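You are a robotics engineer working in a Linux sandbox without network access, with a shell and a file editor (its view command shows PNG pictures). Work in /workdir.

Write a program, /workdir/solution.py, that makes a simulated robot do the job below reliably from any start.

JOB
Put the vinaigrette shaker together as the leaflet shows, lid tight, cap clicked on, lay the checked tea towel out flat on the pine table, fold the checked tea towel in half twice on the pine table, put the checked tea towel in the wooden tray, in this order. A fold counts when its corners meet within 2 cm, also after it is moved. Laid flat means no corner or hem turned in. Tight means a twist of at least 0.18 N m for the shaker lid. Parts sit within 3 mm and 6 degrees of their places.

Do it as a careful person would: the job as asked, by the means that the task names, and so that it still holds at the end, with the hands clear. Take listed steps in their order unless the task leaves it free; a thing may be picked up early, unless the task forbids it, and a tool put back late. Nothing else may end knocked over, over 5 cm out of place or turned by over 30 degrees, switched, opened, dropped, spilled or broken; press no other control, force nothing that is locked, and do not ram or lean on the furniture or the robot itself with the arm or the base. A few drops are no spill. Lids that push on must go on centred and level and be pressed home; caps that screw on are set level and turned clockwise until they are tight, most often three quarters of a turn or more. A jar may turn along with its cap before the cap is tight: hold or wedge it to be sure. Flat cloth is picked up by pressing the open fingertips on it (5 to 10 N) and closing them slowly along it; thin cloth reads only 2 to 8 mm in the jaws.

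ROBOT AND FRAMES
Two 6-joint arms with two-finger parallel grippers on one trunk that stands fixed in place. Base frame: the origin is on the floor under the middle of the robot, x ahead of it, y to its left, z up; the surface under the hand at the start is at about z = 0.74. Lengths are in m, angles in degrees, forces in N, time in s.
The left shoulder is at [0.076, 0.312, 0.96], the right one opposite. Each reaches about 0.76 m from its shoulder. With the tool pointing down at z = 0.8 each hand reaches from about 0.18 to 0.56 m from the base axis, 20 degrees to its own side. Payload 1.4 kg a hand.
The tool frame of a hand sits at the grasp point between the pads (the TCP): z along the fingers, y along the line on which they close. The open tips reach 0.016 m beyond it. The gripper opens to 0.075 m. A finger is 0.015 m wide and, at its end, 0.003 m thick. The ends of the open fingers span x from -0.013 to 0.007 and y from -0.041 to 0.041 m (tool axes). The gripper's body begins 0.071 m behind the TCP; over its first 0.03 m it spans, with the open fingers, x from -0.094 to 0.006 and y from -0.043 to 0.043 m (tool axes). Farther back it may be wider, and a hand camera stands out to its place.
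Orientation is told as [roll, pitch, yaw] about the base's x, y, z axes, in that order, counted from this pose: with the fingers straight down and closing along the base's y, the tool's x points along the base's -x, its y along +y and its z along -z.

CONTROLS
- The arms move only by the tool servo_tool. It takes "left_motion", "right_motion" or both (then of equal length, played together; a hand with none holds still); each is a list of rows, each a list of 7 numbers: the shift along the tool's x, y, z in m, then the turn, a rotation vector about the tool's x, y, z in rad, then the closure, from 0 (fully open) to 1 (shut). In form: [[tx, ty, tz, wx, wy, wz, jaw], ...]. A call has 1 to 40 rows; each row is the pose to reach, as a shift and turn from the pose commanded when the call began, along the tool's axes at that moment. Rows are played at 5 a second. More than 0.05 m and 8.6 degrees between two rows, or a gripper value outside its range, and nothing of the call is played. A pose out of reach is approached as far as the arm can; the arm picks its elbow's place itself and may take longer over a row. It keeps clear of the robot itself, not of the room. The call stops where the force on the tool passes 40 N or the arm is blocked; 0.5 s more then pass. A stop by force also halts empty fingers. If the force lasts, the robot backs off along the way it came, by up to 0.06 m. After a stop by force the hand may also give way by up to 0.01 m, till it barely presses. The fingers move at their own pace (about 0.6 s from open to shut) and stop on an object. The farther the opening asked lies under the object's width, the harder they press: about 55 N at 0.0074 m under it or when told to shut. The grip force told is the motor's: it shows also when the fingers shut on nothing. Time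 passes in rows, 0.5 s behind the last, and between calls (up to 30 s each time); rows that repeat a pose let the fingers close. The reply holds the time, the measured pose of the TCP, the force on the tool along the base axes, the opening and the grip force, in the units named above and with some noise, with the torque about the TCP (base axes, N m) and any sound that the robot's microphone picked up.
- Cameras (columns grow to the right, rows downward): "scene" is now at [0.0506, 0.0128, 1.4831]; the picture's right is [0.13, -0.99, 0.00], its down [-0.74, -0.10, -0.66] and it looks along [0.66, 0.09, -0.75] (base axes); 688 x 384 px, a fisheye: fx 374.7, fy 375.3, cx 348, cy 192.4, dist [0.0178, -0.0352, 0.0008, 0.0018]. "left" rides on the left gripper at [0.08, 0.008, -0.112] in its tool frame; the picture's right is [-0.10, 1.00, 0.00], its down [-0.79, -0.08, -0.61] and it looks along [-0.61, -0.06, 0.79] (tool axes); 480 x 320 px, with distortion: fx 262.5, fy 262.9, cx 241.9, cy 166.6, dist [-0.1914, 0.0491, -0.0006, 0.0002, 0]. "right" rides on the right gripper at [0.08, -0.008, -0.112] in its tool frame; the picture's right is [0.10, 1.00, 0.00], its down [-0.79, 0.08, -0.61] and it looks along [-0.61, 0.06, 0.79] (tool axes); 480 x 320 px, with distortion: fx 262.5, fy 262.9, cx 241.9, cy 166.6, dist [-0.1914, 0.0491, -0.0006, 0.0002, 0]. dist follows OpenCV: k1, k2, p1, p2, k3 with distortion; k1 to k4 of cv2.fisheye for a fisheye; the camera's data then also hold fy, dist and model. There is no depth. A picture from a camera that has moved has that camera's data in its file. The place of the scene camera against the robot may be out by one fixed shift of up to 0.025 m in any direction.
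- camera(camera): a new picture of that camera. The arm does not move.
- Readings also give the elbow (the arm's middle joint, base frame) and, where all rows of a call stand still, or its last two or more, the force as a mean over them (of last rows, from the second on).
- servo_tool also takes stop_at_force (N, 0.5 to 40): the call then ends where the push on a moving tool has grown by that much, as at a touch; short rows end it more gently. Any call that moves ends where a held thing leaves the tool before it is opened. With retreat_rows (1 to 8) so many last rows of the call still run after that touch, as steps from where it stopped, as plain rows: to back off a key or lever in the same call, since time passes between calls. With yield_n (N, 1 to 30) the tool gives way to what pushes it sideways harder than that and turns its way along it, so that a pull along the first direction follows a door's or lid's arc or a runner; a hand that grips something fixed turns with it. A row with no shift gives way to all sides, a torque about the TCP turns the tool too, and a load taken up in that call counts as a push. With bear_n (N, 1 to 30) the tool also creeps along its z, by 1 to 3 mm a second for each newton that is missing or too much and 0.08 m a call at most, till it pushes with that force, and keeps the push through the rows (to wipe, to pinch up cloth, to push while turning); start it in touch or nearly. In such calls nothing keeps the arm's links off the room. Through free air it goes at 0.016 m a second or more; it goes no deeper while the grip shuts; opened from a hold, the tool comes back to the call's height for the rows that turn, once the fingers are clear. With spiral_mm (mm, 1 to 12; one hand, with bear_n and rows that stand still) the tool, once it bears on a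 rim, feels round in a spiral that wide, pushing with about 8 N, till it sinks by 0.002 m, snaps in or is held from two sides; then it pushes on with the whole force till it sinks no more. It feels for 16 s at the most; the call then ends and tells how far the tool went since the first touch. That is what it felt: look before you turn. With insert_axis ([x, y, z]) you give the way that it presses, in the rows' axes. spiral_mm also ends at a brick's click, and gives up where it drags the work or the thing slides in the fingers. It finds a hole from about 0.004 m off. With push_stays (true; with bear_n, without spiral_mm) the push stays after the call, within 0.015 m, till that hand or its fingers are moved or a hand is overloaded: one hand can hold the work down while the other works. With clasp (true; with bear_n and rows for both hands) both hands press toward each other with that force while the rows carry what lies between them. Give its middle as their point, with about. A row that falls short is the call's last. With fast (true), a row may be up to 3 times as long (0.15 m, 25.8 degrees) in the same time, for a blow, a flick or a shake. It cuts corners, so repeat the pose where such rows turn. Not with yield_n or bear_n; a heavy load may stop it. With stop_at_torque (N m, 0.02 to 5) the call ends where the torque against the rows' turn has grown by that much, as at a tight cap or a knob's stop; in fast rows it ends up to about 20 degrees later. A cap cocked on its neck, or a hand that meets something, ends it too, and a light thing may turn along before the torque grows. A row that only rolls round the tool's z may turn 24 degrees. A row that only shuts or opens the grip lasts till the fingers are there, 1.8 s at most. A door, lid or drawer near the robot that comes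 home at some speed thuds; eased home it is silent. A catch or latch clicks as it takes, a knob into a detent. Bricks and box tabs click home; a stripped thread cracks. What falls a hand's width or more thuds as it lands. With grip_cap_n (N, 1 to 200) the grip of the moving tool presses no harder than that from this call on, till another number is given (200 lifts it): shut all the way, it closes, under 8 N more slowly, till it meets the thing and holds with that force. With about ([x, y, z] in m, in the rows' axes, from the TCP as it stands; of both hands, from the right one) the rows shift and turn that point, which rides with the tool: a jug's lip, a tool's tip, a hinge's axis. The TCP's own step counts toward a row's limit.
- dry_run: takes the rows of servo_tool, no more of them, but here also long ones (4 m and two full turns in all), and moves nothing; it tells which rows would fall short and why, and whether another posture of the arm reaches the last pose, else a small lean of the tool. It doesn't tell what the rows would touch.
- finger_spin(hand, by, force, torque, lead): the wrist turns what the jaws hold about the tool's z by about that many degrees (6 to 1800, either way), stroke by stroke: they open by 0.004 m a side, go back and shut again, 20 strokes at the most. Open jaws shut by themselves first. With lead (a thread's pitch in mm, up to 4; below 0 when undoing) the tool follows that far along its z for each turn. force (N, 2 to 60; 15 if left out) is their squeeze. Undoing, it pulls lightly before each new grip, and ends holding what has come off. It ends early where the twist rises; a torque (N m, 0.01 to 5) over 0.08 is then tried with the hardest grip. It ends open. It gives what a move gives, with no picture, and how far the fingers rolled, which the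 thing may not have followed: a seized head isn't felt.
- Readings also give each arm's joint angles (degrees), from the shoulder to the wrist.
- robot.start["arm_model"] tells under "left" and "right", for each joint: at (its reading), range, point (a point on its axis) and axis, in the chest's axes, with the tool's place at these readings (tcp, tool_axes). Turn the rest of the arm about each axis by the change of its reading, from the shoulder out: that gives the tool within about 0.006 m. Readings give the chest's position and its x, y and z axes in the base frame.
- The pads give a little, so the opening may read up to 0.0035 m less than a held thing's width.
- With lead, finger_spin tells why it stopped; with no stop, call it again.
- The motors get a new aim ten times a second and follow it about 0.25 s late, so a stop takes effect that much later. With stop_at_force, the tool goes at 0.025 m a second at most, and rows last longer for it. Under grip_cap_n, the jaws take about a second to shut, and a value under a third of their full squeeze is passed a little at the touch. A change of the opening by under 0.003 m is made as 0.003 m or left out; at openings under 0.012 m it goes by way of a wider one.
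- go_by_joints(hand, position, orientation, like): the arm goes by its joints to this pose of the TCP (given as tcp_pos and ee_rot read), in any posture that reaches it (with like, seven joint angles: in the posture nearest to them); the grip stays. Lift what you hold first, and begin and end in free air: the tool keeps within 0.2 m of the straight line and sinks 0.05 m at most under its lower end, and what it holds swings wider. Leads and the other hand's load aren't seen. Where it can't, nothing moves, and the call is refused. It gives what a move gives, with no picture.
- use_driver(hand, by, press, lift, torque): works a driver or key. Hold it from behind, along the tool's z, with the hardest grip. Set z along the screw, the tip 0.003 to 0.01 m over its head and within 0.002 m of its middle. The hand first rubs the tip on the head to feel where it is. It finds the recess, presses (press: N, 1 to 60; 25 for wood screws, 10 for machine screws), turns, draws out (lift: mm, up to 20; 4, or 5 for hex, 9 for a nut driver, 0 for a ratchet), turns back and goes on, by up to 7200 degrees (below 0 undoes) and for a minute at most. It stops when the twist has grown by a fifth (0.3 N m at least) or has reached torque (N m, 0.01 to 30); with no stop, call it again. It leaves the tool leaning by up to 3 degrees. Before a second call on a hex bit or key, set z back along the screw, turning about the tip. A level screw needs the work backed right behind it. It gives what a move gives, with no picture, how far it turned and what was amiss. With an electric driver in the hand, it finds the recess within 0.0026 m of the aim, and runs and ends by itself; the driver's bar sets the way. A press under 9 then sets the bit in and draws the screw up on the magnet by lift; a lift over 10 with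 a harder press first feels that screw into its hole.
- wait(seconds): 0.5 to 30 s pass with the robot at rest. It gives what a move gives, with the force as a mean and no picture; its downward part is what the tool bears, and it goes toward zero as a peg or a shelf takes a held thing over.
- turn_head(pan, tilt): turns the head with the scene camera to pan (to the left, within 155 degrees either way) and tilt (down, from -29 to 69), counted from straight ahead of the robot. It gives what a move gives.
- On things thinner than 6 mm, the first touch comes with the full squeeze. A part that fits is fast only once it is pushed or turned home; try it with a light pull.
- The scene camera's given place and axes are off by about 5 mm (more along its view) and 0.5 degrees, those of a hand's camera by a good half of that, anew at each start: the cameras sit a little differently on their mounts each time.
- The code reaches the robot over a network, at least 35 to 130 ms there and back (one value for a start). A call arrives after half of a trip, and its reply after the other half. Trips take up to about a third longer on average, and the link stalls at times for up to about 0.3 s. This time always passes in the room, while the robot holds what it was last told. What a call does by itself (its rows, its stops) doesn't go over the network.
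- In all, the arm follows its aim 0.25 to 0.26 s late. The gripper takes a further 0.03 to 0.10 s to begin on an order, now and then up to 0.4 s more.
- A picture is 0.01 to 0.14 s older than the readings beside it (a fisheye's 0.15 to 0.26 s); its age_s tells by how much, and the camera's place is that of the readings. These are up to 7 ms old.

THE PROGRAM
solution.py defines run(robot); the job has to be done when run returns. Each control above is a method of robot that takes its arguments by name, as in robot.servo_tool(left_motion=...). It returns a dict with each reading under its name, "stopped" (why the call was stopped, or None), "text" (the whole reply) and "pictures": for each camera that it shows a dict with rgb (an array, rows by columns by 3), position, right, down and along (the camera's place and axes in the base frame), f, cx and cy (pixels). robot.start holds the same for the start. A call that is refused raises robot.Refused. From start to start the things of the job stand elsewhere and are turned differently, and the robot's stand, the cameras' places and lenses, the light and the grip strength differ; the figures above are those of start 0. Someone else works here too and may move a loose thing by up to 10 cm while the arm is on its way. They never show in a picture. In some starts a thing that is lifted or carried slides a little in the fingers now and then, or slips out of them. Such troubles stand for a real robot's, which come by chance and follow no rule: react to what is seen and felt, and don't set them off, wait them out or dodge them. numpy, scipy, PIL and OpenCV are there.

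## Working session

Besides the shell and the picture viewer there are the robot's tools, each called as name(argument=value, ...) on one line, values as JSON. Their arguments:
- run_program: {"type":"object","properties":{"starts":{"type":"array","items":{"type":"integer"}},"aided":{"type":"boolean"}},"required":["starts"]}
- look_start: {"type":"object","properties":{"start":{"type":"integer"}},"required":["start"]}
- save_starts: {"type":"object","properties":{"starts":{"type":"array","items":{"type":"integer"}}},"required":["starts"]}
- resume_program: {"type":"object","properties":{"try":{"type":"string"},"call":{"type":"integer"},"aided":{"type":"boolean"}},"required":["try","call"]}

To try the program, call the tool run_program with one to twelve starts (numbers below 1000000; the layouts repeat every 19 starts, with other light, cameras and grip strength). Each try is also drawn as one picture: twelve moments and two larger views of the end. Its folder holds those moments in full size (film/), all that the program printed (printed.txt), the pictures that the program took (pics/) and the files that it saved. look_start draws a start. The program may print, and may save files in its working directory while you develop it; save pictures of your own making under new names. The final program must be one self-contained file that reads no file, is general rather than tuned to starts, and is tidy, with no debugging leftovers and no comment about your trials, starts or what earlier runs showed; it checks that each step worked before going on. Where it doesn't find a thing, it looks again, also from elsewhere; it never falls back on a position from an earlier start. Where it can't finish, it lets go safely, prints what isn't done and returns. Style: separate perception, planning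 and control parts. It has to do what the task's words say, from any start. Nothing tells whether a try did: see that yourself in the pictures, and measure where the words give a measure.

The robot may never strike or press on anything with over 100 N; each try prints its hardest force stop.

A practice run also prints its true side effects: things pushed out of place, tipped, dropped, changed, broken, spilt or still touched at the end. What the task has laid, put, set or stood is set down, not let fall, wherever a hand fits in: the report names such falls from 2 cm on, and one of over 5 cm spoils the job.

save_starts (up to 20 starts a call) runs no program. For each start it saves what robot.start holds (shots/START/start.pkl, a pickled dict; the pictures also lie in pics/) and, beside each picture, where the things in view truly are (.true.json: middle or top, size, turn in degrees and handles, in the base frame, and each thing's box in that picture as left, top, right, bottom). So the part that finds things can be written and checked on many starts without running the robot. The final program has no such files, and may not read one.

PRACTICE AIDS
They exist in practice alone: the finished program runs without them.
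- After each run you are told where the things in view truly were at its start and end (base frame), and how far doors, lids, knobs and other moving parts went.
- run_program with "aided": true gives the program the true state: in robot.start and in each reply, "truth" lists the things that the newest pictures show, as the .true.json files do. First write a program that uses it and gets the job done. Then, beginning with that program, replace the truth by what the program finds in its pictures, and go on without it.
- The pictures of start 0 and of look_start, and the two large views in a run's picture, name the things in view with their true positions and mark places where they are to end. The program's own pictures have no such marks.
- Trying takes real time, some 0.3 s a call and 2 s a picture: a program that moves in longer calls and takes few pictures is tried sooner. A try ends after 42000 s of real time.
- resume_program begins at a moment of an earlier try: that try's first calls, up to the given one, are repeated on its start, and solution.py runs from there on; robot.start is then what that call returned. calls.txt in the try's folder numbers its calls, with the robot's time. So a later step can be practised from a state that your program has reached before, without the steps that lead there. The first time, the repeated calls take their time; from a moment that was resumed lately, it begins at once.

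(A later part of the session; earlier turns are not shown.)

```bash
cd /workdir/dev; cat src/40_control.py src/50_job.py; cat y9.py; cat mk.sh; cat y3.py
```

```text
# ======================================================================================
# Control
# ======================================================================================

class Arm:
    """One arm: its calibration, its last reading, and the aim that its servo holds."""

    def __init__(self, name, start):
        self.name = name
        self.side = 1 if name == "left" else -1
        self.chain = Chain(self.side)
        self.errors = np.zeros(9)
        self.read(start)
        self.rated_mount = self.chain.forward(self.q).inverse().then(camera_pose(start["pictures"][name]))
        self.mount = self.rated_mount
        self.aim, self.goal = self.q.copy(), self.q.copy()
        self.course = np.zeros(6)
        self.trim = np.zeros((2, 6))
        self.unsure = np.ones(6, bool)
        self.gap = self.opening
        self.load = np.zeros(3)

    def read(self, reply):
        axes = Rotation.from_euler("xyz", reply[self.name + "_ee_rot"], degrees=True).as_matrix()
        self.q = self.chain.inverse(Pose(vec(reply[self.name + "_tcp_pos"]), axes @ FINGERS_DOWN))
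        self.force = vec(reply.get(self.name + "_mean force", reply[self.name + "_force"]))
        self.torque = vec(reply[self.name + "_torque"])
        self.opening = reply[self.name + "_opening"]

    @property
    def pose(self):
        return self.chain.true_pose(self.q, self.errors)

    @property
    def target(self):
        """The pose that the arm was last sent to."""
        return self.chain.true_pose(self.goal, self.errors)

    def joints_for(self, pose):
        return self.chain.reading_for(pose, self.errors)

    def margin(self, pose):
        return self.chain.margin(self.joints_for(pose))

    def outward(self, point):
        """The bearing of a point from this arm's base."""
        return bearing(point - self.chain.base)

    def lead(self, q, course):
        """What the aim has to be ahead by for joints that move the way of `course`."""
        trim = np.where(course > 0, self.trim[0], self.trim[1])
        return course * self.chain.play(q) + abs(course) * trim

    def learn(self, run_in):
        """After a move through free air, takes in how far the joints really trailed."""
        moved = (run_in * self.course > 0.5) & (abs(self.course) > 0.99)
        miss = np.where(moved, self.aim - self.q - self.lead(self.q, self.course), 0)
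        astray = self.unsure | (abs(miss) > 1)
        self.aim = self.aim - np.where(astray, miss, 0)
        for row, way in enumerate((self.course > 0, self.course < 0)):
            self.trim[row] = np.clip(self.trim[row] + np.where(way & ~astray, 0.7 * miss, 0), -1, 1)
        self.unsure &= ~moved

    def check_aim(self):
        """Long moves magnify small errors. Where the joints trail by more than friction explains, the aim is set right."""
        aim = self.q + self.lead(self.q, self.course) + self.chain.deflection(self.q, self.load)
        if abs(self.aim - aim).max() > 3 and norm(self.force + self.load) < 5:
            trace("aim", self.name, (self.aim - aim).round(1))  #DBG
            self.aim = aim
            self.unsure[:] = True

    def lose_aim(self):
        """The robot has set a new aim by itself: it is guessed from the force on the tool."""
        self.aim = self.q + self.chain.deflection(self.q, -self.force * (norm(self.force) > 4))
        self.goal = self.q.copy()
        self.course, self.load = np.zeros(6), np.zeros(3)
        self.unsure[:] = True


@dataclass
class Step:
    """One row for one arm: joint angles, the opening, and the force that the tool pushes with."""
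    q: np.ndarray
    gap: float
    push: np.ndarray


class Rig:
    """Moves the arms to true poses and takes pictures with true camera poses."""

    ROW_SHIFT, ROW_TURN = 0.048, 8.3

    def __init__(self, robot):
        self.robot = robot
        self.left, self.right = self.arms = Arm("left", robot.start), Arm("right", robot.start)
        self.scene_error = np.zeros(6)
        self.sounds = []
        RIG[0] = self  #DBG

    def other(self, arm):
        return self.left if arm is self.right else self.right

    def call(self, name, **arguments):
        reply = getattr(self.robot, name)(**arguments)
        for arm in self.arms:
            arm.read(reply)
        self.sounds += [line for line in reply["text"].splitlines() if line.startswith("heard")]
        return reply

    def look(self, arm=None):
        """A picture by this arm's camera, or by the scene camera."""
        name = arm.name if arm else "scene"
        picture = self.robot.camera(camera=name)["pictures"][name]
        if arm is None:
            return View(picture, corrected(camera_pose(picture), self.scene_error))
        arm.q = arm.chain.inverse(camera_pose(picture).then(arm.rated_mount.inverse()))
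        return View(picture, arm.pose.then(arm.mount), arm.q, arm.pose)

    def play(self, tracks, hold=2, free=True, **options):
        """Plays tracks of equal length, {arm: [Step]}. Tells whether a stop asked for in `options` came."""
        rows = {arm: self._rows(arm, steps + steps[-1:] * hold) for arm, steps in tracks.items()}
        rows = self._refined(rows)
        count = len(next(iter(rows.values()))) - 1
        for first in range(0, count, 40):
            batch = {arm: track[first:first + 41] for arm, track in rows.items()}
            motions = {arm.name + "_motion": self._relative(arm, track) for arm, track in batch.items()}
            for arm, track in batch.items():
                arm.aim, arm.course, step = track[-1]
                arm.goal, arm.gap, arm.load = step.q, step.gap, step.push
            if self._servo(list(batch), motions, options):
                return True
            for arm, track in batch.items():
                if free:
                    arm.check_aim()
                if "bear_n" in options:
                    arm.lose_aim()
                elif free and hold and first + 40 >= count and not arm.load.any() and norm(arm.force) < 4:
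                    arm.learn(arm.goal - track[max(len(track) - hold - 5, 0)][2].q)
        return False

    def _servo(self, arms, motions, options):
        reply = self.call("servo_tool", **motions, **options)
        stopped = reply["stopped"]
        if stopped or "out of reach" in reply["text"]:
            for arm in arms:
                arm.lose_aim()
        if max(map(float, re.findall(r"short by ([\d.]+) m", reply["text"])), default=0) > 0.012:
            raise Trouble("the arm fell short of its way")
        if stopped and "left the tool" in stopped:
            raise Dropped(stopped)
        if stopped and not {"stop_at_force", "stop_at_torque"} & set(options):
            raise Trouble(f"the arm was stopped: {stopped}")
        return bool(stopped)

    @staticmethod
    def _rows(arm, steps):
        """The aims that make the soft, sticky joints pass through the steps."""
        rows, course, last = [(arm.aim, arm.course, Step(arm.goal, arm.gap, arm.load))], arm.course, arm.goal
        for step in steps:
            course = np.clip(course + (step.q - last) / 0.06, -1, 1)
            last = step.q
            aim = step.q + arm.lead(step.q, course) + arm.chain.deflection(step.q, step.push)
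            rows.append((np.clip(aim, Chain.LOW + 0.5, Chain.HIGH - 0.5), course, step))
        return rows

    def _refined(self, rows):
        """Splits rows that are longer than the servo takes."""
        parts = 1
        for arm, track in rows.items():
            poses = [arm.chain.forward(row[0]) for row in track]
            sizes = [max(norm(b.p - a.p) / self.ROW_SHIFT, norm(rotvec_of(a.R.T @ b.R)) / self.ROW_TURN)
                     for a, b in zip(poses, poses[1:])]
            parts = np.maximum(parts, np.ceil(sizes)).astype(int)
        return {arm: track[:1] + [(a[0] + (b[0] - a[0]) * k / n, b[1], b[2])
                                  for a, b, n in zip(track, track[1:], parts) for k in range(1, n + 1)]
                for arm, track in rows.items()}

    def _relative(self, arm, track):
        origin = arm.chain.forward(track[0][0]).inverse()
        rows = []
        for aim, _, step in track[1:]:
            pose = origin.then(arm.chain.forward(aim))
            closure = min(max(1 - step.gap / WIDEST, 0), 1)
            rows.append(vec(pose.p, np.radians(rotvec_of(pose.R)), closure).tolist())
        return rows

    def follow(self, routes, pace=0.03, gap=None, push=None, least=1, **options):
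        """Takes the arms together along {arm: [Pose]}, by their joints from pose to pose."""
        knots = {}
        for arm, poses in routes.items():
            joints = [arm.joints_for(pose) for pose in poses]
            if min(arm.chain.margin(q) for q in joints) < 0:
                raise Trouble(f"a pose is out of the {arm.name} arm's reach")
            knots[arm] = np.array([arm.goal] + joints)
        lengths = np.max([[self._length(arm, a, b, pace) for a, b in zip(q, q[1:])]
                          for arm, q in knots.items()], axis=0)
        marks = np.r_[0, np.cumsum(lengths + 1e-6)]
        count = max(least, math.ceil(marks[-1]) + (marks[-1] > 2))
        shares = np.arange(1, count + 1) / count
        places = marks[-1] * (shares - 0.06 * np.sin(2 * np.pi * shares))
        tracks = {}
        for arm, q in knots.items():
            joints = np.array([np.interp(places, marks, column) for column in q.T]).T
            end_gap = arm.gap if gap is None else gap
            end_push = np.zeros(3) if push is None else push[arm]
            tracks[arm] = [Step(row, arm.gap + (end_gap - arm.gap) * share, arm.load + (end_push - arm.load) * share)
                           for row, share in zip(joints, shares)]
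        return self.play(tracks, **options)

    @staticmethod
    def _length(arm, a, b, pace):
        """The number of rows that the way between two postures takes."""
        poses = [arm.chain.forward(a + (b - a) * share) for share in (0, 0.5, 1)]
        return sum(max(norm(v.p - u.p) / pace, norm(rotvec_of(u.R.T @ v.R)) / 5.8) for u, v in zip(poses, poses[1:]))

    def straight(self, goals, **options):
        """Takes the tools together in straight lines to {arm: Pose}."""
        count = max(math.ceil(max(norm(pose.p - arm.target.p) / 0.02, norm(rotvec_of(arm.target.R.T @ pose.R)) / 8))
                    for arm, pose in goals.items()) or 1
        return self.follow({arm: [arm.target.toward(pose, k / count) for k in range(1, count + 1)]
                            for arm, pose in goals.items()}, **options)

    def settle(self, goals, within=0.001, tries=6, way=-UP):
        """Works off what friction has left between the tools and {arm: Pose}, across `way`.

        Tiny moves stick and slip, so the joints back off and ease in again, from the side that
        suits a further move along `way`.
        """
        for attempt in range(tries + 1):
            tracks = {}
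            for arm, pose in goals.items():
                wanted, error = arm.joints_for(pose), pose.p - arm.pose.p
                if norm(error - 0.7 * way * (error @ way)) > within * (1 + attempt / 8) or abs(wanted - arm.q).max() > 1:
                    run_in = wanted - arm.joints_for(pose.shifted(-0.008 * way))
                    run_in = np.where(run_in < -0.1, -1, 1) * np.clip(abs(run_in), 0.8, 2)
                    tracks[arm] = [Step(wanted - run_in * share, arm.gap, np.zeros(3))
                                   for share in (1.0, 1.1, 1.1, 1.1, 1.03, 0.55, 0.22, 0.07, 0)]
            trace("settle", [round(1000 * norm((pose.p - arm.pose.p)[:2]), 1) for arm, pose in goals.items()], level=2)  #DBG
            if not tracks or attempt == tries:
                break
            self.play(tracks)

    def nudge(self, goals):
        """Moves the aims of pressing tools a little, by just as much as takes their targets to {arm: Pose}."""
        motions = {}
        for arm, pose in goals.items():
            change = arm.joints_for(pose) - arm.goal
            track = [(arm.aim + change * share, arm.course, Step(arm.goal, arm.gap, arm.load)) for share in (0, 1, 1, 1, 1)]
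            arm.aim, arm.goal = arm.aim + change, arm.goal + change
            motions[arm.name + "_motion"] = self._relative(arm, track)
        self._servo(list(goals), motions, {})

    def grip(self, arms, gap, rows=1, hold=2, **options):
        """Sets the opening while the arms keep their aims."""
        motions = {}
        for arm in arms:
            gaps = np.linspace(arm.gap, gap, rows + 1)[1:].tolist() + [gap] * hold
            motions[arm.name + "_motion"] = [[0.0] * 6 + [min(max(1 - g / WIDEST, 0), 1)] for g in gaps]
            arm.gap = gap
        self._servo(arms, motions, options)

    def relax(self, *arms):
        """Stops pushing, where the tools are."""
        self.follow({arm: [arm.pose] for arm in arms}, least=3, free=False)

    def travel(self, arm, pose, height=OVERHEAD, **options):
        """Goes up, over everything at this height, and down to a pose; short ways stay as low as their ends."""
        if norm((pose.p - arm.target.p)[:2]) < 0.02:
            height = max(pose.p[2], arm.target.p[2])
        if arm.target.p[2] < height - 0.02:
            top = overhead(arm, arm.target, height)
            self.straight({arm: top}, hold=0)
        self.follow({arm: [overhead(arm, pose, height), pose]}, **options)


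# ======================================================================================
# The job
# ======================================================================================

def park(rig, *arms):
    rig.follow({arm: [parking(arm)] for arm in arms or rig.arms}, pace=0.04, gap=WIDEST)


def calibrate(rig):
    """Calibrates arms and cameras. Returns the table's layout and the views of the board."""
    park(rig)
    rig.call("turn_head", pan=0, tilt=58)
    overview = rig.look()
    board, tray = find_board(overview), find_tray(overview)
    if board is None or tray is None:
        raise Trouble("the board or the tray is not to be seen")
    fit = Calibration(rig.arms, board, tray)
    fit.add(None, overview, fit.BOARD, fit.TRAY)
    tours = {rig.right: [(pose, fit.TRAY) for pose in tray_viewpoints(rig.right, tray)], rig.left: []}
    for arm, tour in tours.items():
        for pose, slab in tour + [(pose, fit.BOARD) for pose in board_viewpoints(arm, board)]:
            rig.follow({arm: [pose]}, hold=3)
            fit.add(arm, rig.look(arm), slab)
        park(rig, arm)
    fit.solve((40, 25, 12, 6), [fit.BOARD])
    fit.solve((16, 10, 6, 3, 3), [fit.BOARD, fit.TRAY])
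    trace("calibrated", fit.x.round(1), [fit.support(arm) for arm in (None, *rig.arms)])  #DBG
    keep("fit", rig.arms, board, tray)  #DBG
    rig.scene_error = fit.scene_error(fit.x)
    for arm in rig.arms:
        arm.errors, arm.mount = fit.errors(arm, fit.x), fit.mount(arm, fit.x)
    for shot in fit.shots:
        shot.view.pose = fit.camera(shot.arm, shot.view, fit.x)
    layout = Layout(overview, fit.slab(fit.BOARD, fit.x), fit.slab(fit.TRAY, fit.x))
    return layout, [shot.view for shot in fit.shots if fit.BOARD in shot.cues]
RNG=np.random.default_rng(1)
def pick(*a): return a[RNG.integers(len(a))]
ORD=[np.arange(4)]
def order():
    a=C(); ORD[0]=np.argsort((a[:,0]>a[:,0].mean())*2+(a[:,1]<a[:,1].mean()))
def rel(way):
    c=C()[ORD[0]]; return np.c_[c@np.array([heading(way),heading(way+90)]).T,c[:,2]-TABLE]
def terse(*a): return str(a).replace(',','').replace("'",'')[1:-1]
def one(way=80):
    c=rel(way); return terse(mm((c[0]-c[1])[:2]),mm((c[2]-c[3])[:2]),'z',mm(c[:,2]))
def two(way=-35):
    c=rel(way)[[1,0,2,3]]; return terse(mm((c[1:]-c[0])[:,:2]),'z',mm(c[:,2]),'max',mm(norm(c[:,None]-c).max()))

def F2(job):
    S=Sheet(job.survey(),0); a=C(); ORD[0]=np.lexsort((a[:,2],a[:,0]>a[:,0].mean())); trace('f1',one(S.yaw),level=0)
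    S=other(job,SecondFold).fold(S); trace('fold2',mm(S.size),mm(S.raggedness()),two(S.yaw),level=0); mark('fold2',job); return S

def takes(job,*options):
    rig=job.rig; L,R=rig.arms
    for job.GATHER in options:
        S=Sheet(job.survey(),0); a=C(); ORD[0]=np.lexsort((a[:,2],a[:,0]>a[:,0].mean())); trace('f1',job.GATHER,one(S.yaw),mm(S.corner(-1,-1).tip),level=0)
        job.reach_under(job.raise_ruck(S),S.yaw); job.flap(S.yaw); job.grips.clear()
        rig.relax(L); rig.straight({L:L.target.raised(0.04)},pace=0.012,hold=0)
        rig.straight({R:scooping(S.corner(-1,-1).tip+vec(0.025,0.018,0.008),S.yaw,0,45,20)},pace=0.01); rig.straight({R:R.target.raised(0.004)},gap=0.012); rig.straight({R:R.target.shifted(vec(0.01,-0.03,0.01))},pace=0.008)
        job.release(L,R); park(rig)
#!/bin/bash
# mk.sh LIB CLASS 'body' RUN:CHECKPOINT...
cd /workdir/dev; cat $1 > /tmp/x.py; printf 'def body(robot):\n    job=resume(robot,%s); rig=job.rig; L,R=rig.arms\n    %s\n' "$2" "$3" >> /tmp/x.py; shift 3; python3 build.py /tmp/x.py "$@"
class OutOfTime(BaseException): pass
BUDGET=[900]; CYC=[0]; _mark=mark
def now(): return next((c[2]['time'] for c in LOG['calls'][::-1] if 'time' in c[2]),0)
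def mark(name,job):
    _mark('abcdefghijklmnop'[CYC[0]]+name,job)
    if name.startswith('laid'):
        o=TRUTH['checked tea towel']['lies_open']
        if now()>BUDGET[0]-(0 if o>0.94 else 100 if o>0.75 else 250): raise OutOfTime
RNG=np.random.default_rng(1)
def pick(*a): return a[RNG.integers(len(a))]
ORD=[np.arange(4)]
def order():
    a=C(); ORD[0]=np.argsort((a[:,0]>a[:,0].mean())*2+(a[:,1]<a[:,1].mean()))
def rel(way):
    c=C()[ORD[0]]; return np.c_[c@np.array([heading(way),heading(way+90)]).T,c[:,2]-TABLE]
def terse(*a): return str(a).replace(',','').replace("'",'')[1:-1]
def one(way=80):
    c=rel(way); return terse(mm((c[0]-c[1])[:2]),mm((c[2]-c[3])[:2]),'z',mm(c[:,2]))
def two(way=-35):
    c=rel(way)[[1,0,2,3]]; return terse(mm((c[1:]-c[0])[:,:2]),'z',mm(c[:,2]),'max',mm(norm(c[:,None]-c).max()))
def looks(job,tip,inward):
    with contextlib.suppress(Trouble): job.close_look(tip)
    park(job.rig)
def pats(job,S,*which):
    for w in which:
        c=S.corner(*w); arm=min(job.rig.arms,key=lambda a:norm(c.tip-a.chain.base))
        if norm(job.rig.other(arm).target.p-parking(job.rig.other(arm)).p)>0.05: park(job.rig,job.rig.other(arm))
        job.pat({arm:c})
    park(job.rig)
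def lay(job,span,geo,word,show,n,pull):
    for k in range(n):
        o=dict(back=pick(15,45),drag=pick(0.0,0.02,0.05),doubt=pick(0.01,0.02),floor=pick(0.004,0.014),grip=pick(0.15,0.4,0.9))
        if k==n-1: o=dict(back=40,drag=0.025,doubt=0.015,floor=0.008,grip=0.4)
        job.lay_doubled(span,*geo,pull,**o,again=k>0); trace(word,k,*o.values(),show())
def F1(job,S):
    job.RIDGE_GAP,job.RIDGE_FORCE=pick(0.056,0.074),11; geo=job.take_across(S); pull=pick(1.5,4)
    span=job.lift_doubled(geo[0]+0.045,pull); lay(job,span,geo,'lay1',one,4,pull)
    job.leave_crease(80,0.05); S=Sheet(job.survey(),0); trace('fold1',job.RIDGE_GAP,pull,mm(S.size),one(),level=0); mark('fold1',job)
    if pick(0,1):
        pats(job,S,(-1,1),(1,1)); S=Sheet(job.survey(),0); trace('iron1',mm(S.size),one(),level=0); mark('iron1',job)
    return S
def F2(job,S):
    job.RIDGE_GAP,job.RIDGE_FORCE=0.074,pick(12,20); o=dict(inset=pick(0.006,0.012),pitch=27); geo=job.take_again(S,**o); pull=pick(1,3)
    span=job.lift_doubled(geo[0]+0.045,pull); lay(job,span,geo,'lay2',two,4,pull); wipe=pick(0,0.05)
    job.leave_crease(-35,wipe); S=Sheet(job.survey(),-35); trace('fold2',job.RIDGE_FORCE,o['inset'],pull,wipe,mm(S.size),two(),level=0); mark('fold2',job)
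    pats(job,S,(1,-1)); S=Sheet(job.survey(),-35); trace('iron2',mm(S.size),two(),level=0)
    pats(job,S,(-1,-1)); S=Sheet(job.survey(),-35); trace('pat2',mm(S.size),two(),level=0); mark('pat2',job)
    c=S.corner(-1,-1); looks(job,c.tip+c.inward*0.02,c.inward); return S
def cycle(job,*hints):
    S=job.spread(*hints); order(); mark('flat',job); trace('flat',round(now()),ORD[0][0],terse(mm(C()[:,2]-TABLE),*sides()[1:6:2]),level=0)
    S=F2(other(job,Folder),F1(other(job,Folder),S))
    return [S.corner(-1,-1)]
def towels(job):
    hints=[]
    with contextlib.suppress(OutOfTime):
        for CYC[0] in range(12):
            try: hints=cycle(job,*hints)
            except Trouble as t:
                trace('TROUBLE',str(t)[:60],traceback.extract_tb(t.__traceback__)[3].name,level=0); hints=[]
                job.grips={a:Grip(station_of(a),0,0) for a in job.rig.arms if a.gap<0.004}; job.free_hands()
def body(robot):
    global RNG
    RNG=np.random.default_rng(int(robot.start['pictures']['scene']['rgb'].sum()))
    rig=Rig(robot); layout,views=calibrate(rig); job=ShakerJob(rig,layout,views); arm=rig.left
    for kind in sorted(job.parts,key=lambda k:not k.tall):
        if kind in job.parts and plan_spread(layout).distance(job.parts[kind].middle)<0.03+0.07*kind.tall:
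            try:
                part=job.upright(kind); job.pick(kind,plan_grasp(arm,part,job.room(kind))); job.put(standing(kind,plan_stand(arm,job.room())))
            except Trouble as t: trace('clearing',t); job.free_hands()
    park(rig); PARTS[0]=job.parts; trace('cleared',now()); towels(Spreader(rig,layout,job.parts.values()))
```

```bash
cd /workdir/dev; cat src/26_cloth.py; cat dbg.py; grep -n "ST" y2.py | head; cat y1.py
```

```text
CLOTH = Grid((0.15, 0.72), (-0.76, 0.5), 0.002)
CLOTH_LEVEL = TABLE + 0.002
CHECK = 0.04


@dataclass
class Corner:
    """A corner of the cloth's outline: its tip, its bisector and the angle between its sides.

    It is `sound` if it lies flat and the stripes run along its sides, so that it is one of the towel's own.
    """
    tip: np.ndarray
    inward: np.ndarray
    angle: float = 180
    sound: bool = False


def contour_of(mask, grid):
    """The outline of a mask, anticlockwise, with a point every millimetre."""
    contours, _ = cv2.findContours(mask.astype(np.uint8), cv2.RETR_EXTERNAL, cv2.CHAIN_APPROX_NONE)
    if not contours or cv2.contourArea(max(contours, key=len)) * grid.cell ** 2 < 4e-4:
        return np.zeros((0, 2))
    points = ndimage.gaussian_filter1d(grid.place(max(contours, key=len)[:, 0, ::-1]), 1.2, axis=0, mode="wrap")
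    points = np.vstack([points, points[:1]])
    marks = np.r_[0, np.cumsum(norm(np.diff(points, axis=0)))]
    points = np.array([np.interp(np.arange(0, marks[-1], 0.001), marks, column) for column in points.T]).T
    return points if cross2(points, np.roll(points, -1, 0)).sum() > 0 else points[::-1]


def line_through(points):
    """A point on the line that fits the points best, and its direction from first to last."""
    way = np.linalg.svd(points - points.mean(0), full_matrices=False)[2][0]
    return points.mean(0), way * np.sign(way @ (points[-1] - points[0]))


def corners_of(contour, reach=35, bluntest=130):
    """The jutting corners of a contour, judged by `reach` millimetres of each side."""
    if len(contour) < 3 * reach:
        return []
    back, ahead = (unit(np.roll(contour, shift, 0) - contour) for shift in (reach, -reach))
    angles = np.degrees(np.arctan2(cross2(ahead, back), (ahead * back).sum(1))) % 360
    corners = []
    for index in np.flatnonzero((angles == ndimage.minimum_filter1d(angles, reach + 1, mode="wrap")) & (angles < bluntest)):
        (a, u), (b, v) = (line_through(contour.take(index + way * np.arange(6, reach + 1), 0, mode="wrap"))
                          for way in (1, -1))
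        tip = a + u * cross2(b - a, v) / max(cross2(u, v), 1e-6)
        if norm(tip - contour[index]) > 0.008:
            tip, u, v = contour[index], ahead[index], back[index]
        corners.append(Corner(vec(tip, TABLE), vec(unit(u + v), 0), angle_between(u, v)))
    return corners


def checks_in(red, mask, grid):
    """The middles of the red squares in which the towel's stripes cross."""
    red = ndimage.gaussian_filter(red, 0.0028 / grid.cell)
    peaks = np.argwhere((red == ndimage.maximum_filter(red, round(0.016 / grid.cell) | 1)) & mask & (red > 0.2))
    peaks = peaks[((peaks > 0) & (peaks < np.array(red.shape) - 1)).all(1)]
    if not len(peaks):
        return np.zeros((0, 2))
    peaks = peaks[red[tuple(peaks.T)] > 0.62 * np.percentile(red[tuple(peaks.T)], 80)]
    middle = red[tuple(peaks.T)]
    sides = np.array([[red[tuple((peaks + way * step).T)] for step in np.eye(2, dtype=int)] for way in (-1, 1)])
    return grid.place(peaks + ((sides[1] - sides[0]) / np.maximum(4 * middle - 2 * sides.sum(0), 1e-6)).T)


class Weave:
    """A run of checks that belong to one unbroken piece of the cloth, grown from one of them.

    `weft` holds their places on the cloth itself and `points` those on the table.
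    """

    def __init__(self, checks, seed, yaw, slack=0.007):
        self.weft, self.points = np.zeros((0, 2)), np.zeros((0, 2))
        if not len(checks):
            return
        tree, self.axes = cKDTree(checks), np.array([heading(yaw)[:2], heading(yaw + 90)[:2]])
        taken = {(0, 0): tree.query(seed[:2])[1]}
        while len(taken) > len(self.points):
            self.weft, self.points = CHECK * np.array(list(taken)), checks[list(taken.values())]
            for cell in sorted({(i + a, j + b) for i, j in taken for a, b in ((1, 0), (-1, 0), (0, 1), (0, -1))} - set(taken)):
                miss, index = tree.query(self.place(CHECK * vec(cell)))
                if miss < slack and index not in taken.values():
                    taken[cell] = index

    def _near(self, spot):
        """The affine map from the cloth to the table that holds about a spot on the cloth."""
        offsets = self.weft - spot
        weights = 1 / (1 + (norm(offsets) / 0.05) ** 4)
        design = np.c_[offsets, np.ones(len(offsets))]
        stiff = np.diag([1, 1, 0]) * 2e-4 * weights.max()
        return np.linalg.solve(design.T * weights @ design + stiff,
                               design.T * weights @ self.points + stiff[:, :2] @ self.axes)

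    def place(self, spot):
        """Where a spot of the cloth lies on the table."""
        return self._near(spot)[2]

    def spot(self, place):
        """Which spot of the cloth lies at a place on the table."""
        spot = self.weft[np.argmin(norm(self.points - place[:2]))]
        for _ in range(2):
            local = self._near(spot)
            spot = spot + np.linalg.solve(local[:2].T, place[:2] - local[2])
        return spot


class Cloth:
    """The towel as one view shows it, taken to lie on the table."""

    def __init__(self, view, layout, grid=CLOTH):
        colours = Colours(view)
        self.grid, self.eye, self.mask = grid, view.pose.p, layout.towel(view, grid)
        self.contour = contour_of(self.mask, grid)
        self.area = self.mask.sum() * grid.cell ** 2
        self.checks = checks_in(view.from_above(colours.red, grid, CLOTH_LEVEL), self.mask, grid)
        shown = view.from_above((~colours.dark).astype(np.float32), grid) > 0.9
        shown[[0, -1]] = shown[:, [0, -1]] = False
        self.shown = grown(shown, -round(0.006 / grid.cell))
        self.corners = [replace(corner, sound=self._sound(corner)) for corner in corners_of(self.contour) if self.shows(corner.tip[None])[0]]

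    def _sound(self, corner):
        near, yaw = self.checks[norm(self.checks - (corner.tip + corner.inward * 0.045)[:2]) < 0.065], bearing(corner.inward) + 45
        return (abs(corner.angle - 92) < 25 and len(Weave(near, corner.tip + corner.inward * 0.035, yaw).points) > 3
                and abs(weave_yaw(near, yaw) - yaw) < 14)

    def run_to(self, corner):
        """The unbroken run of checks that ends at a corner."""
        return Weave(self.checks, corner.tip + corner.inward * 0.035, bearing(corner.inward) + 45)

    def shows(self, points):
        """Which of the points are in the picture and not behind a gripper."""
        return ndimage.map_coordinates(self.shown, self.grid.cells(points).T, order=0)

    def raised(self, point, z):
        """Where that which shows at a point of the table is if it has this height."""
        return point + (self.eye - point) * (z - point[2]) / (self.eye[2] - point[2])

    def corner_near(self, guess, within):
        """The corner that is most like an expected one, or None."""
        return best((norm(corner.tip - guess.tip) + angle_between(corner.inward, guess.inward) / 3000, corner)
                    for corner in self.corners
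                    if norm(corner.tip - guess.tip) < within and angle_between(corner.inward, guess.inward) < 60)

    def edge_offset(self, start, along, outward, span, within=0.02):
        """How far the outline lies outward of an expected edge, over a span of its length; or None."""
        offsets = self.contour - start[:2]
        course = unit(np.roll(self.contour, -5, 0) - np.roll(self.contour, 5, 0))
        on_edge = (abs(offsets @ along[:2] - np.mean(span)) < np.ptp(span) / 2) & (abs(offsets @ outward[:2]) < within)
        on_edge &= (cross2(outward, course) > 0.85) & self.shows(self.contour)
        return np.median(offsets[on_edge] @ outward[:2]) if on_edge.sum() > 8 else None

    def tip_toward(self, way, near=None, within=1.0):
        """The part of the outline that juts out farthest this way, or None."""
        points = self.contour if near is None else self.contour[norm(self.contour - near[:2]) < within]
        if not len(points):
            return None
        tip = vec(points[np.argmax(points @ way[:2])], TABLE)
        cells = self.grid.points(TABLE)[self.mask]
        return Corner(tip, unit(cells[norm(cells - tip) < 0.035].mean(0) - tip))

    def corner_toward(self, way, near=None, within=1.0):
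        """The corner that points this way; failing that the outline's blunt tip; or None."""
        tip = self.tip_toward(way, near, within)
        return tip and (self.corner_near(Corner(tip.tip, -way), 0.03) or tip)

    def top(self):
        """The largest run of checks, which is that of the layer on top."""
        weaves, seeds = [Weave(self.checks[:0], None, 0)], self.checks
        while len(seeds) > 3 and len(weaves) < 9:
            seed = seeds[np.argmin(norm(seeds - seeds.mean(0)))]
            weaves.append(Weave(self.checks, seed, weave_yaw(self.checks[norm(self.checks - seed) < 0.065], 0), 0.005))
            seeds = seeds[cKDTree(weaves[-1].points).query(seeds)[0] > 0]
        return max(weaves, key=lambda weave: len(weave.points))


def weave_yaw(checks, about):
    """The bearing of the stripes that run nearest to the bearing `about`."""
    pairs = cKDTree(checks).query_pairs(1.15 * CHECK, output_type="ndarray")
    steps = (checks[pairs[:, 1]] - checks[pairs[:, 0]]) @ (1, 1j)
    return about + wrap(np.angle((steps ** 4).sum(), deg=True) / 4 - about, 90)


class Sheet:
    """Cloth that lies as a rectangle, open or folded, measured on the weave of its top layer."""

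    def __init__(self, cloth, yaw):
        if len(cloth.checks) < 9:
            raise Trouble("the towel's checks do not show")
        self.cloth, self.yaw = cloth, weave_yaw(cloth.checks, yaw)
        self.weave = Weave(cloth.checks, cloth.checks.mean(0), self.yaw)
        rim = np.array([self.weave.spot(point) for point in cloth.contour[::3]])
        low, high = np.percentile(rim, (4, 96), axis=0)
        shares = (2 * rim - low - high) / (high - low)
        low, high = np.array([[np.median(rim[side * shares[:, axis] >= abs(shares).max(1), axis]) for axis in (0, 1)]
                              for side in (-1, 1)])
        self.middle, self.size = (low + high) / 2, high - low
        self.rim = rim - self.middle

    def at(self, along, across):
        """Where the spot lies that is so far from the middle, along the stripes of `yaw` and to their left."""
        return vec(self.weave.place(self.middle + (along, across)), TABLE)

    def half(self, axis):
        """Half of the sheet's true length along one of its axes."""
        end = np.eye(2)[axis] * self.size / 2
        return norm(self.at(*end) - self.at(*-end)) / 2

    def corner(self, along, across):
        """The corner that lies to these sides, 1 or -1, of the middle."""
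        return Corner(self.at(*self.size / 2 * (along, across)), -heading(self.yaw + bearing((along, across))), 90, True)

    def sides(self):
        """How long the shorter of the two sides along each axis is."""
        tips = np.array([[self.corner(along, across).tip for across in (-1, 1)] for along in (-1, 1)])
        return vec(*(norm(np.diff(tips, axis=axis)).min() for axis in (0, 1)))

    def raggedness(self):
        """How far the outline falls short of the rectangle at most, at a side or at a corner."""
        corners = np.array(list(itertools.product((-0.5, 0.5), repeat=2))) * self.size
        return max(-(abs(self.rim) - self.size / 2).max(1).min(), cKDTree(self.rim).query(corners)[0].max())

    def seen_again(self, spot, cloth):
        """Where a spot, counted from the middle, lies in a closer view of the cloth; None if that view differs."""
        if len(cloth.checks) < 4:
            return None
        misses, matches = cKDTree(cloth.checks).query(self.weave.points)
        anchor = np.argmin(norm(self.weave.points - self.at(*spot)[:2]) + 2 * misses)
        weave = Weave(cloth.checks, cloth.checks[matches[anchor]], self.yaw)
        if len(weave.points) < 4 or misses[anchor] > 0.024:
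            return None
        return vec(weave.place(self.middle + spot - self.weave.weft[anchor]), TABLE)


def patch(point, reach=0.1):
    return Grid((point[0] - reach, point[0] + reach), (point[1] - reach, point[1] + reach), 0.001)

import pickle, time, zlib, base64, traceback
np.set_printoptions(precision=3, suppress=True, linewidth=200)
LOG = {'calls': [], 'views': [], 'lines': [], 'states': {}, 'data': []}
TRUTH = {}
CALL0 = [0]
def ncall(): return CALL0[0] + len(LOG['calls'])
def trace(*a, level=1):
    s = f'[{ncall()}] ' + ' '.join(f'{x:.4g}' if isinstance(x, (float, np.floating)) else str(x).replace('np.float64', '') for x in a)
    LOG['lines'].append(s)
    if level == 0: print(s)
    if level == 2 and a[0] != 'settle': LOG['lines'].pop()
def trace_view(v): v.call = ncall(); v.truth = dict(TRUTH); LOG['views'].append(v)
def keep(name, *a): LOG['data'].append((ncall(), name, a))
KNOWN = {h + x for h in ('left', 'right') for x in ['_tcp_pos', '_ee_rot', '_force', '_torque', '_opening', '_grip_force', '_joint angles', '_elbow', '_mean force', " joints allow a turn about the tool's z of"]} | {'time', 'chest position', 'chest axes', 'head pan, tilt'}
class Spy:
    def __init__(s, robot):
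        s.robot = robot; s.start = robot.start; s.Refused = robot.Refused; s.note(robot.start); s.t0 = time.time()
    def note(s, r):
        for t in r.get('truth') or []: TRUTH[t['name']] = t
    def __getattr__(s, name):
        def f(**a):
            r = getattr(s.robot, name)(**a); s.note(r)
            LOG['calls'].append((name, a, {k: v for k, v in r.items() if k != 'pictures'}))
            extra = [l for l in r['text'].split('\n') if l.split(':')[0] not in KNOWN and not l.startswith('stops so far')]
            if extra and name != 'camera': trace('   >', ' | '.join(extra)[:300])
            return r
        return f
def plain(o):
    if isinstance(o, Kind): return ("@kind", o.name)
    if isinstance(o, (Pose, View, Slab, Arm, Chain)) or hasattr(o, '__dataclass_fields__') or type(o).__name__ in ('Scene', 'World', 'Layout'):
        return ('@', type(o).__name__, {k: plain(v) for k, v in o.__dict__.items()})
    if isinstance(o, dict): return {plain(k) if isinstance(k, Kind) else k: plain(v) for k, v in o.items()}
    if isinstance(o, list): return [plain(v) for v in o]
    if isinstance(o, tuple): return tuple(plain(v) for v in o)
    return o
def unplain(o):
    if isinstance(o, tuple) and len(o) == 2 and isinstance(o[0], str) and o[0] == "@kind": return KINDS[o[1]]
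    if isinstance(o, tuple) and len(o) == 3 and isinstance(o[0], str) and o[0] == '@':
        x = object.__new__(globals()[o[1]]); x.__dict__.update({k: unplain(v) for k, v in o[2].items()}); return x
    if isinstance(o, dict): return {unplain(k): unplain(v) for k, v in o.items()}
    if isinstance(o, list): return [unplain(v) for v in o]
    if isinstance(o, tuple): return tuple(unplain(v) for v in o)
    return o
def checkpoint(name, rig, extra=None):
    LOG['states'][name] = (ncall(), pickle.dumps(plain((rig.arms, rig.scene_error, extra)))); trace('checkpoint', name)
def restore(robot, blob):
    n, s = pickle.loads(zlib.decompress(base64.b64decode(blob))); CALL0[0] = LOG['call0'] = n
    rig = object.__new__(Rig); rig.robot = robot; rig.sounds = []
    rig.arms, rig.scene_error, extra = unplain(pickle.loads(s)); rig.left, rig.right = rig.arms; RIG[0] = rig
    return rig, extra
def save_log(robot):
    open('trace.txt', 'w').write('\n'.join(LOG['lines']) + '\n')
    views, LOG['views'] = LOG['views'], []
    for k in range(0, len(views), 40): pickle.dump(plain(views[k:k + 40]), open(f'views{k // 40:03}.pkl', 'wb'))
    pickle.dump(plain(LOG), open('log.pkl', 'wb')); print('real', round(time.time() - robot.t0), 'calls', ncall())
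def debug_run(robot, body):
    robot = Spy(robot)
    try: body(robot)
    except Exception: trace(traceback.format_exc()[-350:], level=0)
    finally: save_log(robot)
def load_log(name, views=True):
    import glob
    log = unplain(pickle.load(open(f'/workdir/runs/{name}/log.pkl', 'rb')))
    for f in sorted(glob.glob(f'/workdir/runs/{name}/views*.pkl')) * views: log['views'] += unplain(pickle.load(open(f, 'rb')))
    return log

TNAMES = {'shaker': 'shaker lid', 'bottle with the strainer': 'strainer insert', 'bottle': 'vinaigrette shaker', 'strainer': 'strainer insert', 'lid': 'shaker lid', 'cap': 'spout cap'}
def verdict(part):
    t = TRUTH.get(TNAMES[part.kind.name])
    return '' if not t else f"err {(((part.at(0.122) if part.kind is SHAKER else part.at(0.119) if part.kind is OPEN_SHAKER else part.middle) - t['centre']) * 1000).round(1)} t{part.tilt:.0f}/{t['tilt']}"
def truths(*names):
    return ' '.join(f"{n}{TRUTH[TNAMES[n]]['centre']}t{TRUTH[TNAMES[n]]['tilt']}y{TRUTH[TNAMES[n]]['yaw']:.0f}" for n in names or list(TNAMES)[2:] if TNAMES[n] in TRUTH)
KINDS = {k.name: k for k in (BOTTLE, STRAINER, LID, CAP, SHAKER, OPEN_SHAKER)}
def towel_truth(corner=None):
    t = TRUTH.get('checked tea towel')
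    if not t: return ''
    c = np.array(t['own_corners'])
    if corner is None: return f"open {t['lies_open']} top {t['top_z']} " + ' '.join(str(x) for x in c)
    k = norm((c - corner.tip)[:, :2]).argmin()
    return f'c{k} err {((corner.tip - c[k]) * 1000).round(0)}'
def towel_held(arm):
    RIG[0].look(arm); t = TRUTH.get('checked tea towel')
    if not t: return ''
    d = np.array(t['own_corners']) - arm.pose.to_base(TIPS); k = norm(d).argmin()
    return f'holds c{k} at {(d[k] * 1000).round(0)}'
RIG = [None]
def C(): return np.array(TRUTH['checked tea towel']['own_corners']) if 'checked tea towel' in TRUTH else np.zeros((4,3))
def mm(v): return (np.asarray(v)*1000).round(0).astype(int).tolist()
def near_truth(p,r=0.06): return {k:mm(d) for k,d in enumerate(C()-p) if norm(d)<r}
def gaps():
    c=C(); t=TRUTH.get('checked tea towel',{}); return 'c1-c0',mm(c[1]-c[0]),'c2-c3',mm(c[2]-c[3]),'c3-c0',mm(c[3]-c[0]),'max',round(1000*norm(c[:,None]-c).max()),round(1000*norm((c[:,None]-c)[...,:2]).max()),'open',t.get('lies_open'),'top',t.get('top_z')
def spy(name,*arms):
    for a in arms or [None]: RIG[0].look(a)
    trace(name,mm(C()-(0,0,TABLE)),[(mm(a.pose.to_base(TIPS)-a.target.to_base(TIPS)),near_truth(a.pose.to_base(TIPS),0.08)) for a in arms if a])
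def sides():
    c=C(); return 'sides',mm(norm(c-np.roll(c,-1,0))),'diag',mm(norm(c[:2]-c[2:])),'open',TRUTH.get('checked tea towel',{}).get('lies_open'),'top',TRUTH.get('checked tea towel',{}).get('top_z')
def uv(way):
    c=C(); k=np.argmax(c[:,2]); return 'uv',mm((c-c[k])@np.array([heading(way),heading(way+90)]).T),'z',mm(c[:,2]-TABLE),'max',mm(norm(c[:,None]-c).max())
PARTS=[{}]
def mark(name,job): checkpoint(name,job.rig,(job.layout,PARTS[0],{a.name:g for a,g in job.grips.items()}))
def resume(robot,cls):
    rig,(layout,parts,*extra)=restore(robot,BLOBS[min(BLOBS,key=lambda t:abs(t-robot.start['time']))]); PARTS[0]=parts; job=cls(rig,layout,parts.values())
    if extra and isinstance(extra[0],dict): job.grips={getattr(rig,n):g for n,g in extra[0].items()}
    return job
def other(job,cls): return cls(job.rig,job.layout,PARTS[0].values())
7:        job.ASTRIDE=RNG.random()<0.45
21:def ST(job,S,**o):
31:    ST(other(job,Stower),S,flatten=pick(True,False))
def toss(job,kind,turn):
    arm,rig=job.arm,job.rig; part=job.locate(kind); room=job.room(kind); out=arm.outward(part.middle)
    opts=[(awkwardness(arm,p,room,gap_for(kind)),p,l) for l in (-40,-30,-20,-10,0) for p in [Pose(part.at(0.013),tool_axes(out,l)).backed(0.009)]]
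    c,p,l=next((o for o in opts if o[0]<99),opts[-1]); job.pick(kind,p if c<99 else plan_grasp(arm,part,room))
    site=plan_site(arm,room,part); out=arm.outward(site)
    Ps=[Pose(at_height(site,0.86)+heading(out)*d,tool_axes(out+side,lean,out+turn2)) for lean in (100,90,80,70,60) for d in (0,0.04,0.08) for turn2 in (0,30,-30,60,-60) for side in (turn2,turn2+90,turn2-90)]
    P=next(P for P in Ps if min(arm.margin(P),arm.margin(P.raised(0.08)))>5 and awkwardness(arm,P,room,WIDEST)<99)
    trace(P.p,site,lean_of(P)); rig.travel(arm,P.raised(0.08)); rig.straight({arm:P})
    job.held=None
    try: rig.grip([arm],WIDEST)
    except Trouble: pass
    park(rig,arm); rig.look(); trace('tossed',truths(kind.name))
def shaker_first(robot,tossing=False):
    rig=Rig(robot); layout,views=calibrate(rig); job=ShakerJob(rig,layout,views)
    checkpoint('cal',rig,(layout,job.parts))
    for kind,turn in ((STRAINER,140),(LID,140),(CAP,140))*tossing:
        try: toss(job,kind,turn)
        except Trouble as t: trace('toss failed',t); job.free_hands()
    for k,(name,step) in enumerate(job.steps()):
        for tries in range(4):
            try: step(); break
            except Trouble as t:
                trace('TROUBLE',name,str(t)[:70],level=0); job.free_hands()
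            except Exception: trace(traceback.format_exc()[-350:],level=0); job.free_hands()
        else: break
    park(rig); rig.look(); trace(truths()); PARTS[0]=job.parts; checkpoint('done',rig,(layout,job.parts))
    return rig,layout,job.parts
def stow(job,**o):
    S=Sheet(job.survey(),-35); job.turn_to_tray(S); S=Sheet(job.survey(),job.layout.tray.yaw-90); trace('turned',mm(S.size),*uv(S.yaw)); mark('turned',job)
    job.draw_in(S,**o); job.survey(); trace('stowed',*uv(S.yaw),level=0); mark('stowed',job)
def folds(job,S,d1=0.0,d2=0.0):
    job.fold_across(S,d1); S=Sheet(job.survey(),0); trace('fold1',mm(S.size),*uv(S.yaw),level=0); mark('fold1',job)
    job.fold_again(S,d2); S=Sheet(job.survey(),-35); trace('fold2',mm(S.size),*uv(S.yaw),level=0); mark('fold2',job)
def towel(job,rounds=5):
    S=job.spread(rounds); mark('flat',job); folds(other(job,Folder),S); stow(other(job,Stower))
def body(robot):
    odd=int(robot.start['pictures']['scene']['rgb'][::7,::7].sum())%2
    rig,layout,parts=shaker_first(robot,not odd); towel(Spreader(rig,layout,parts.values()))
```

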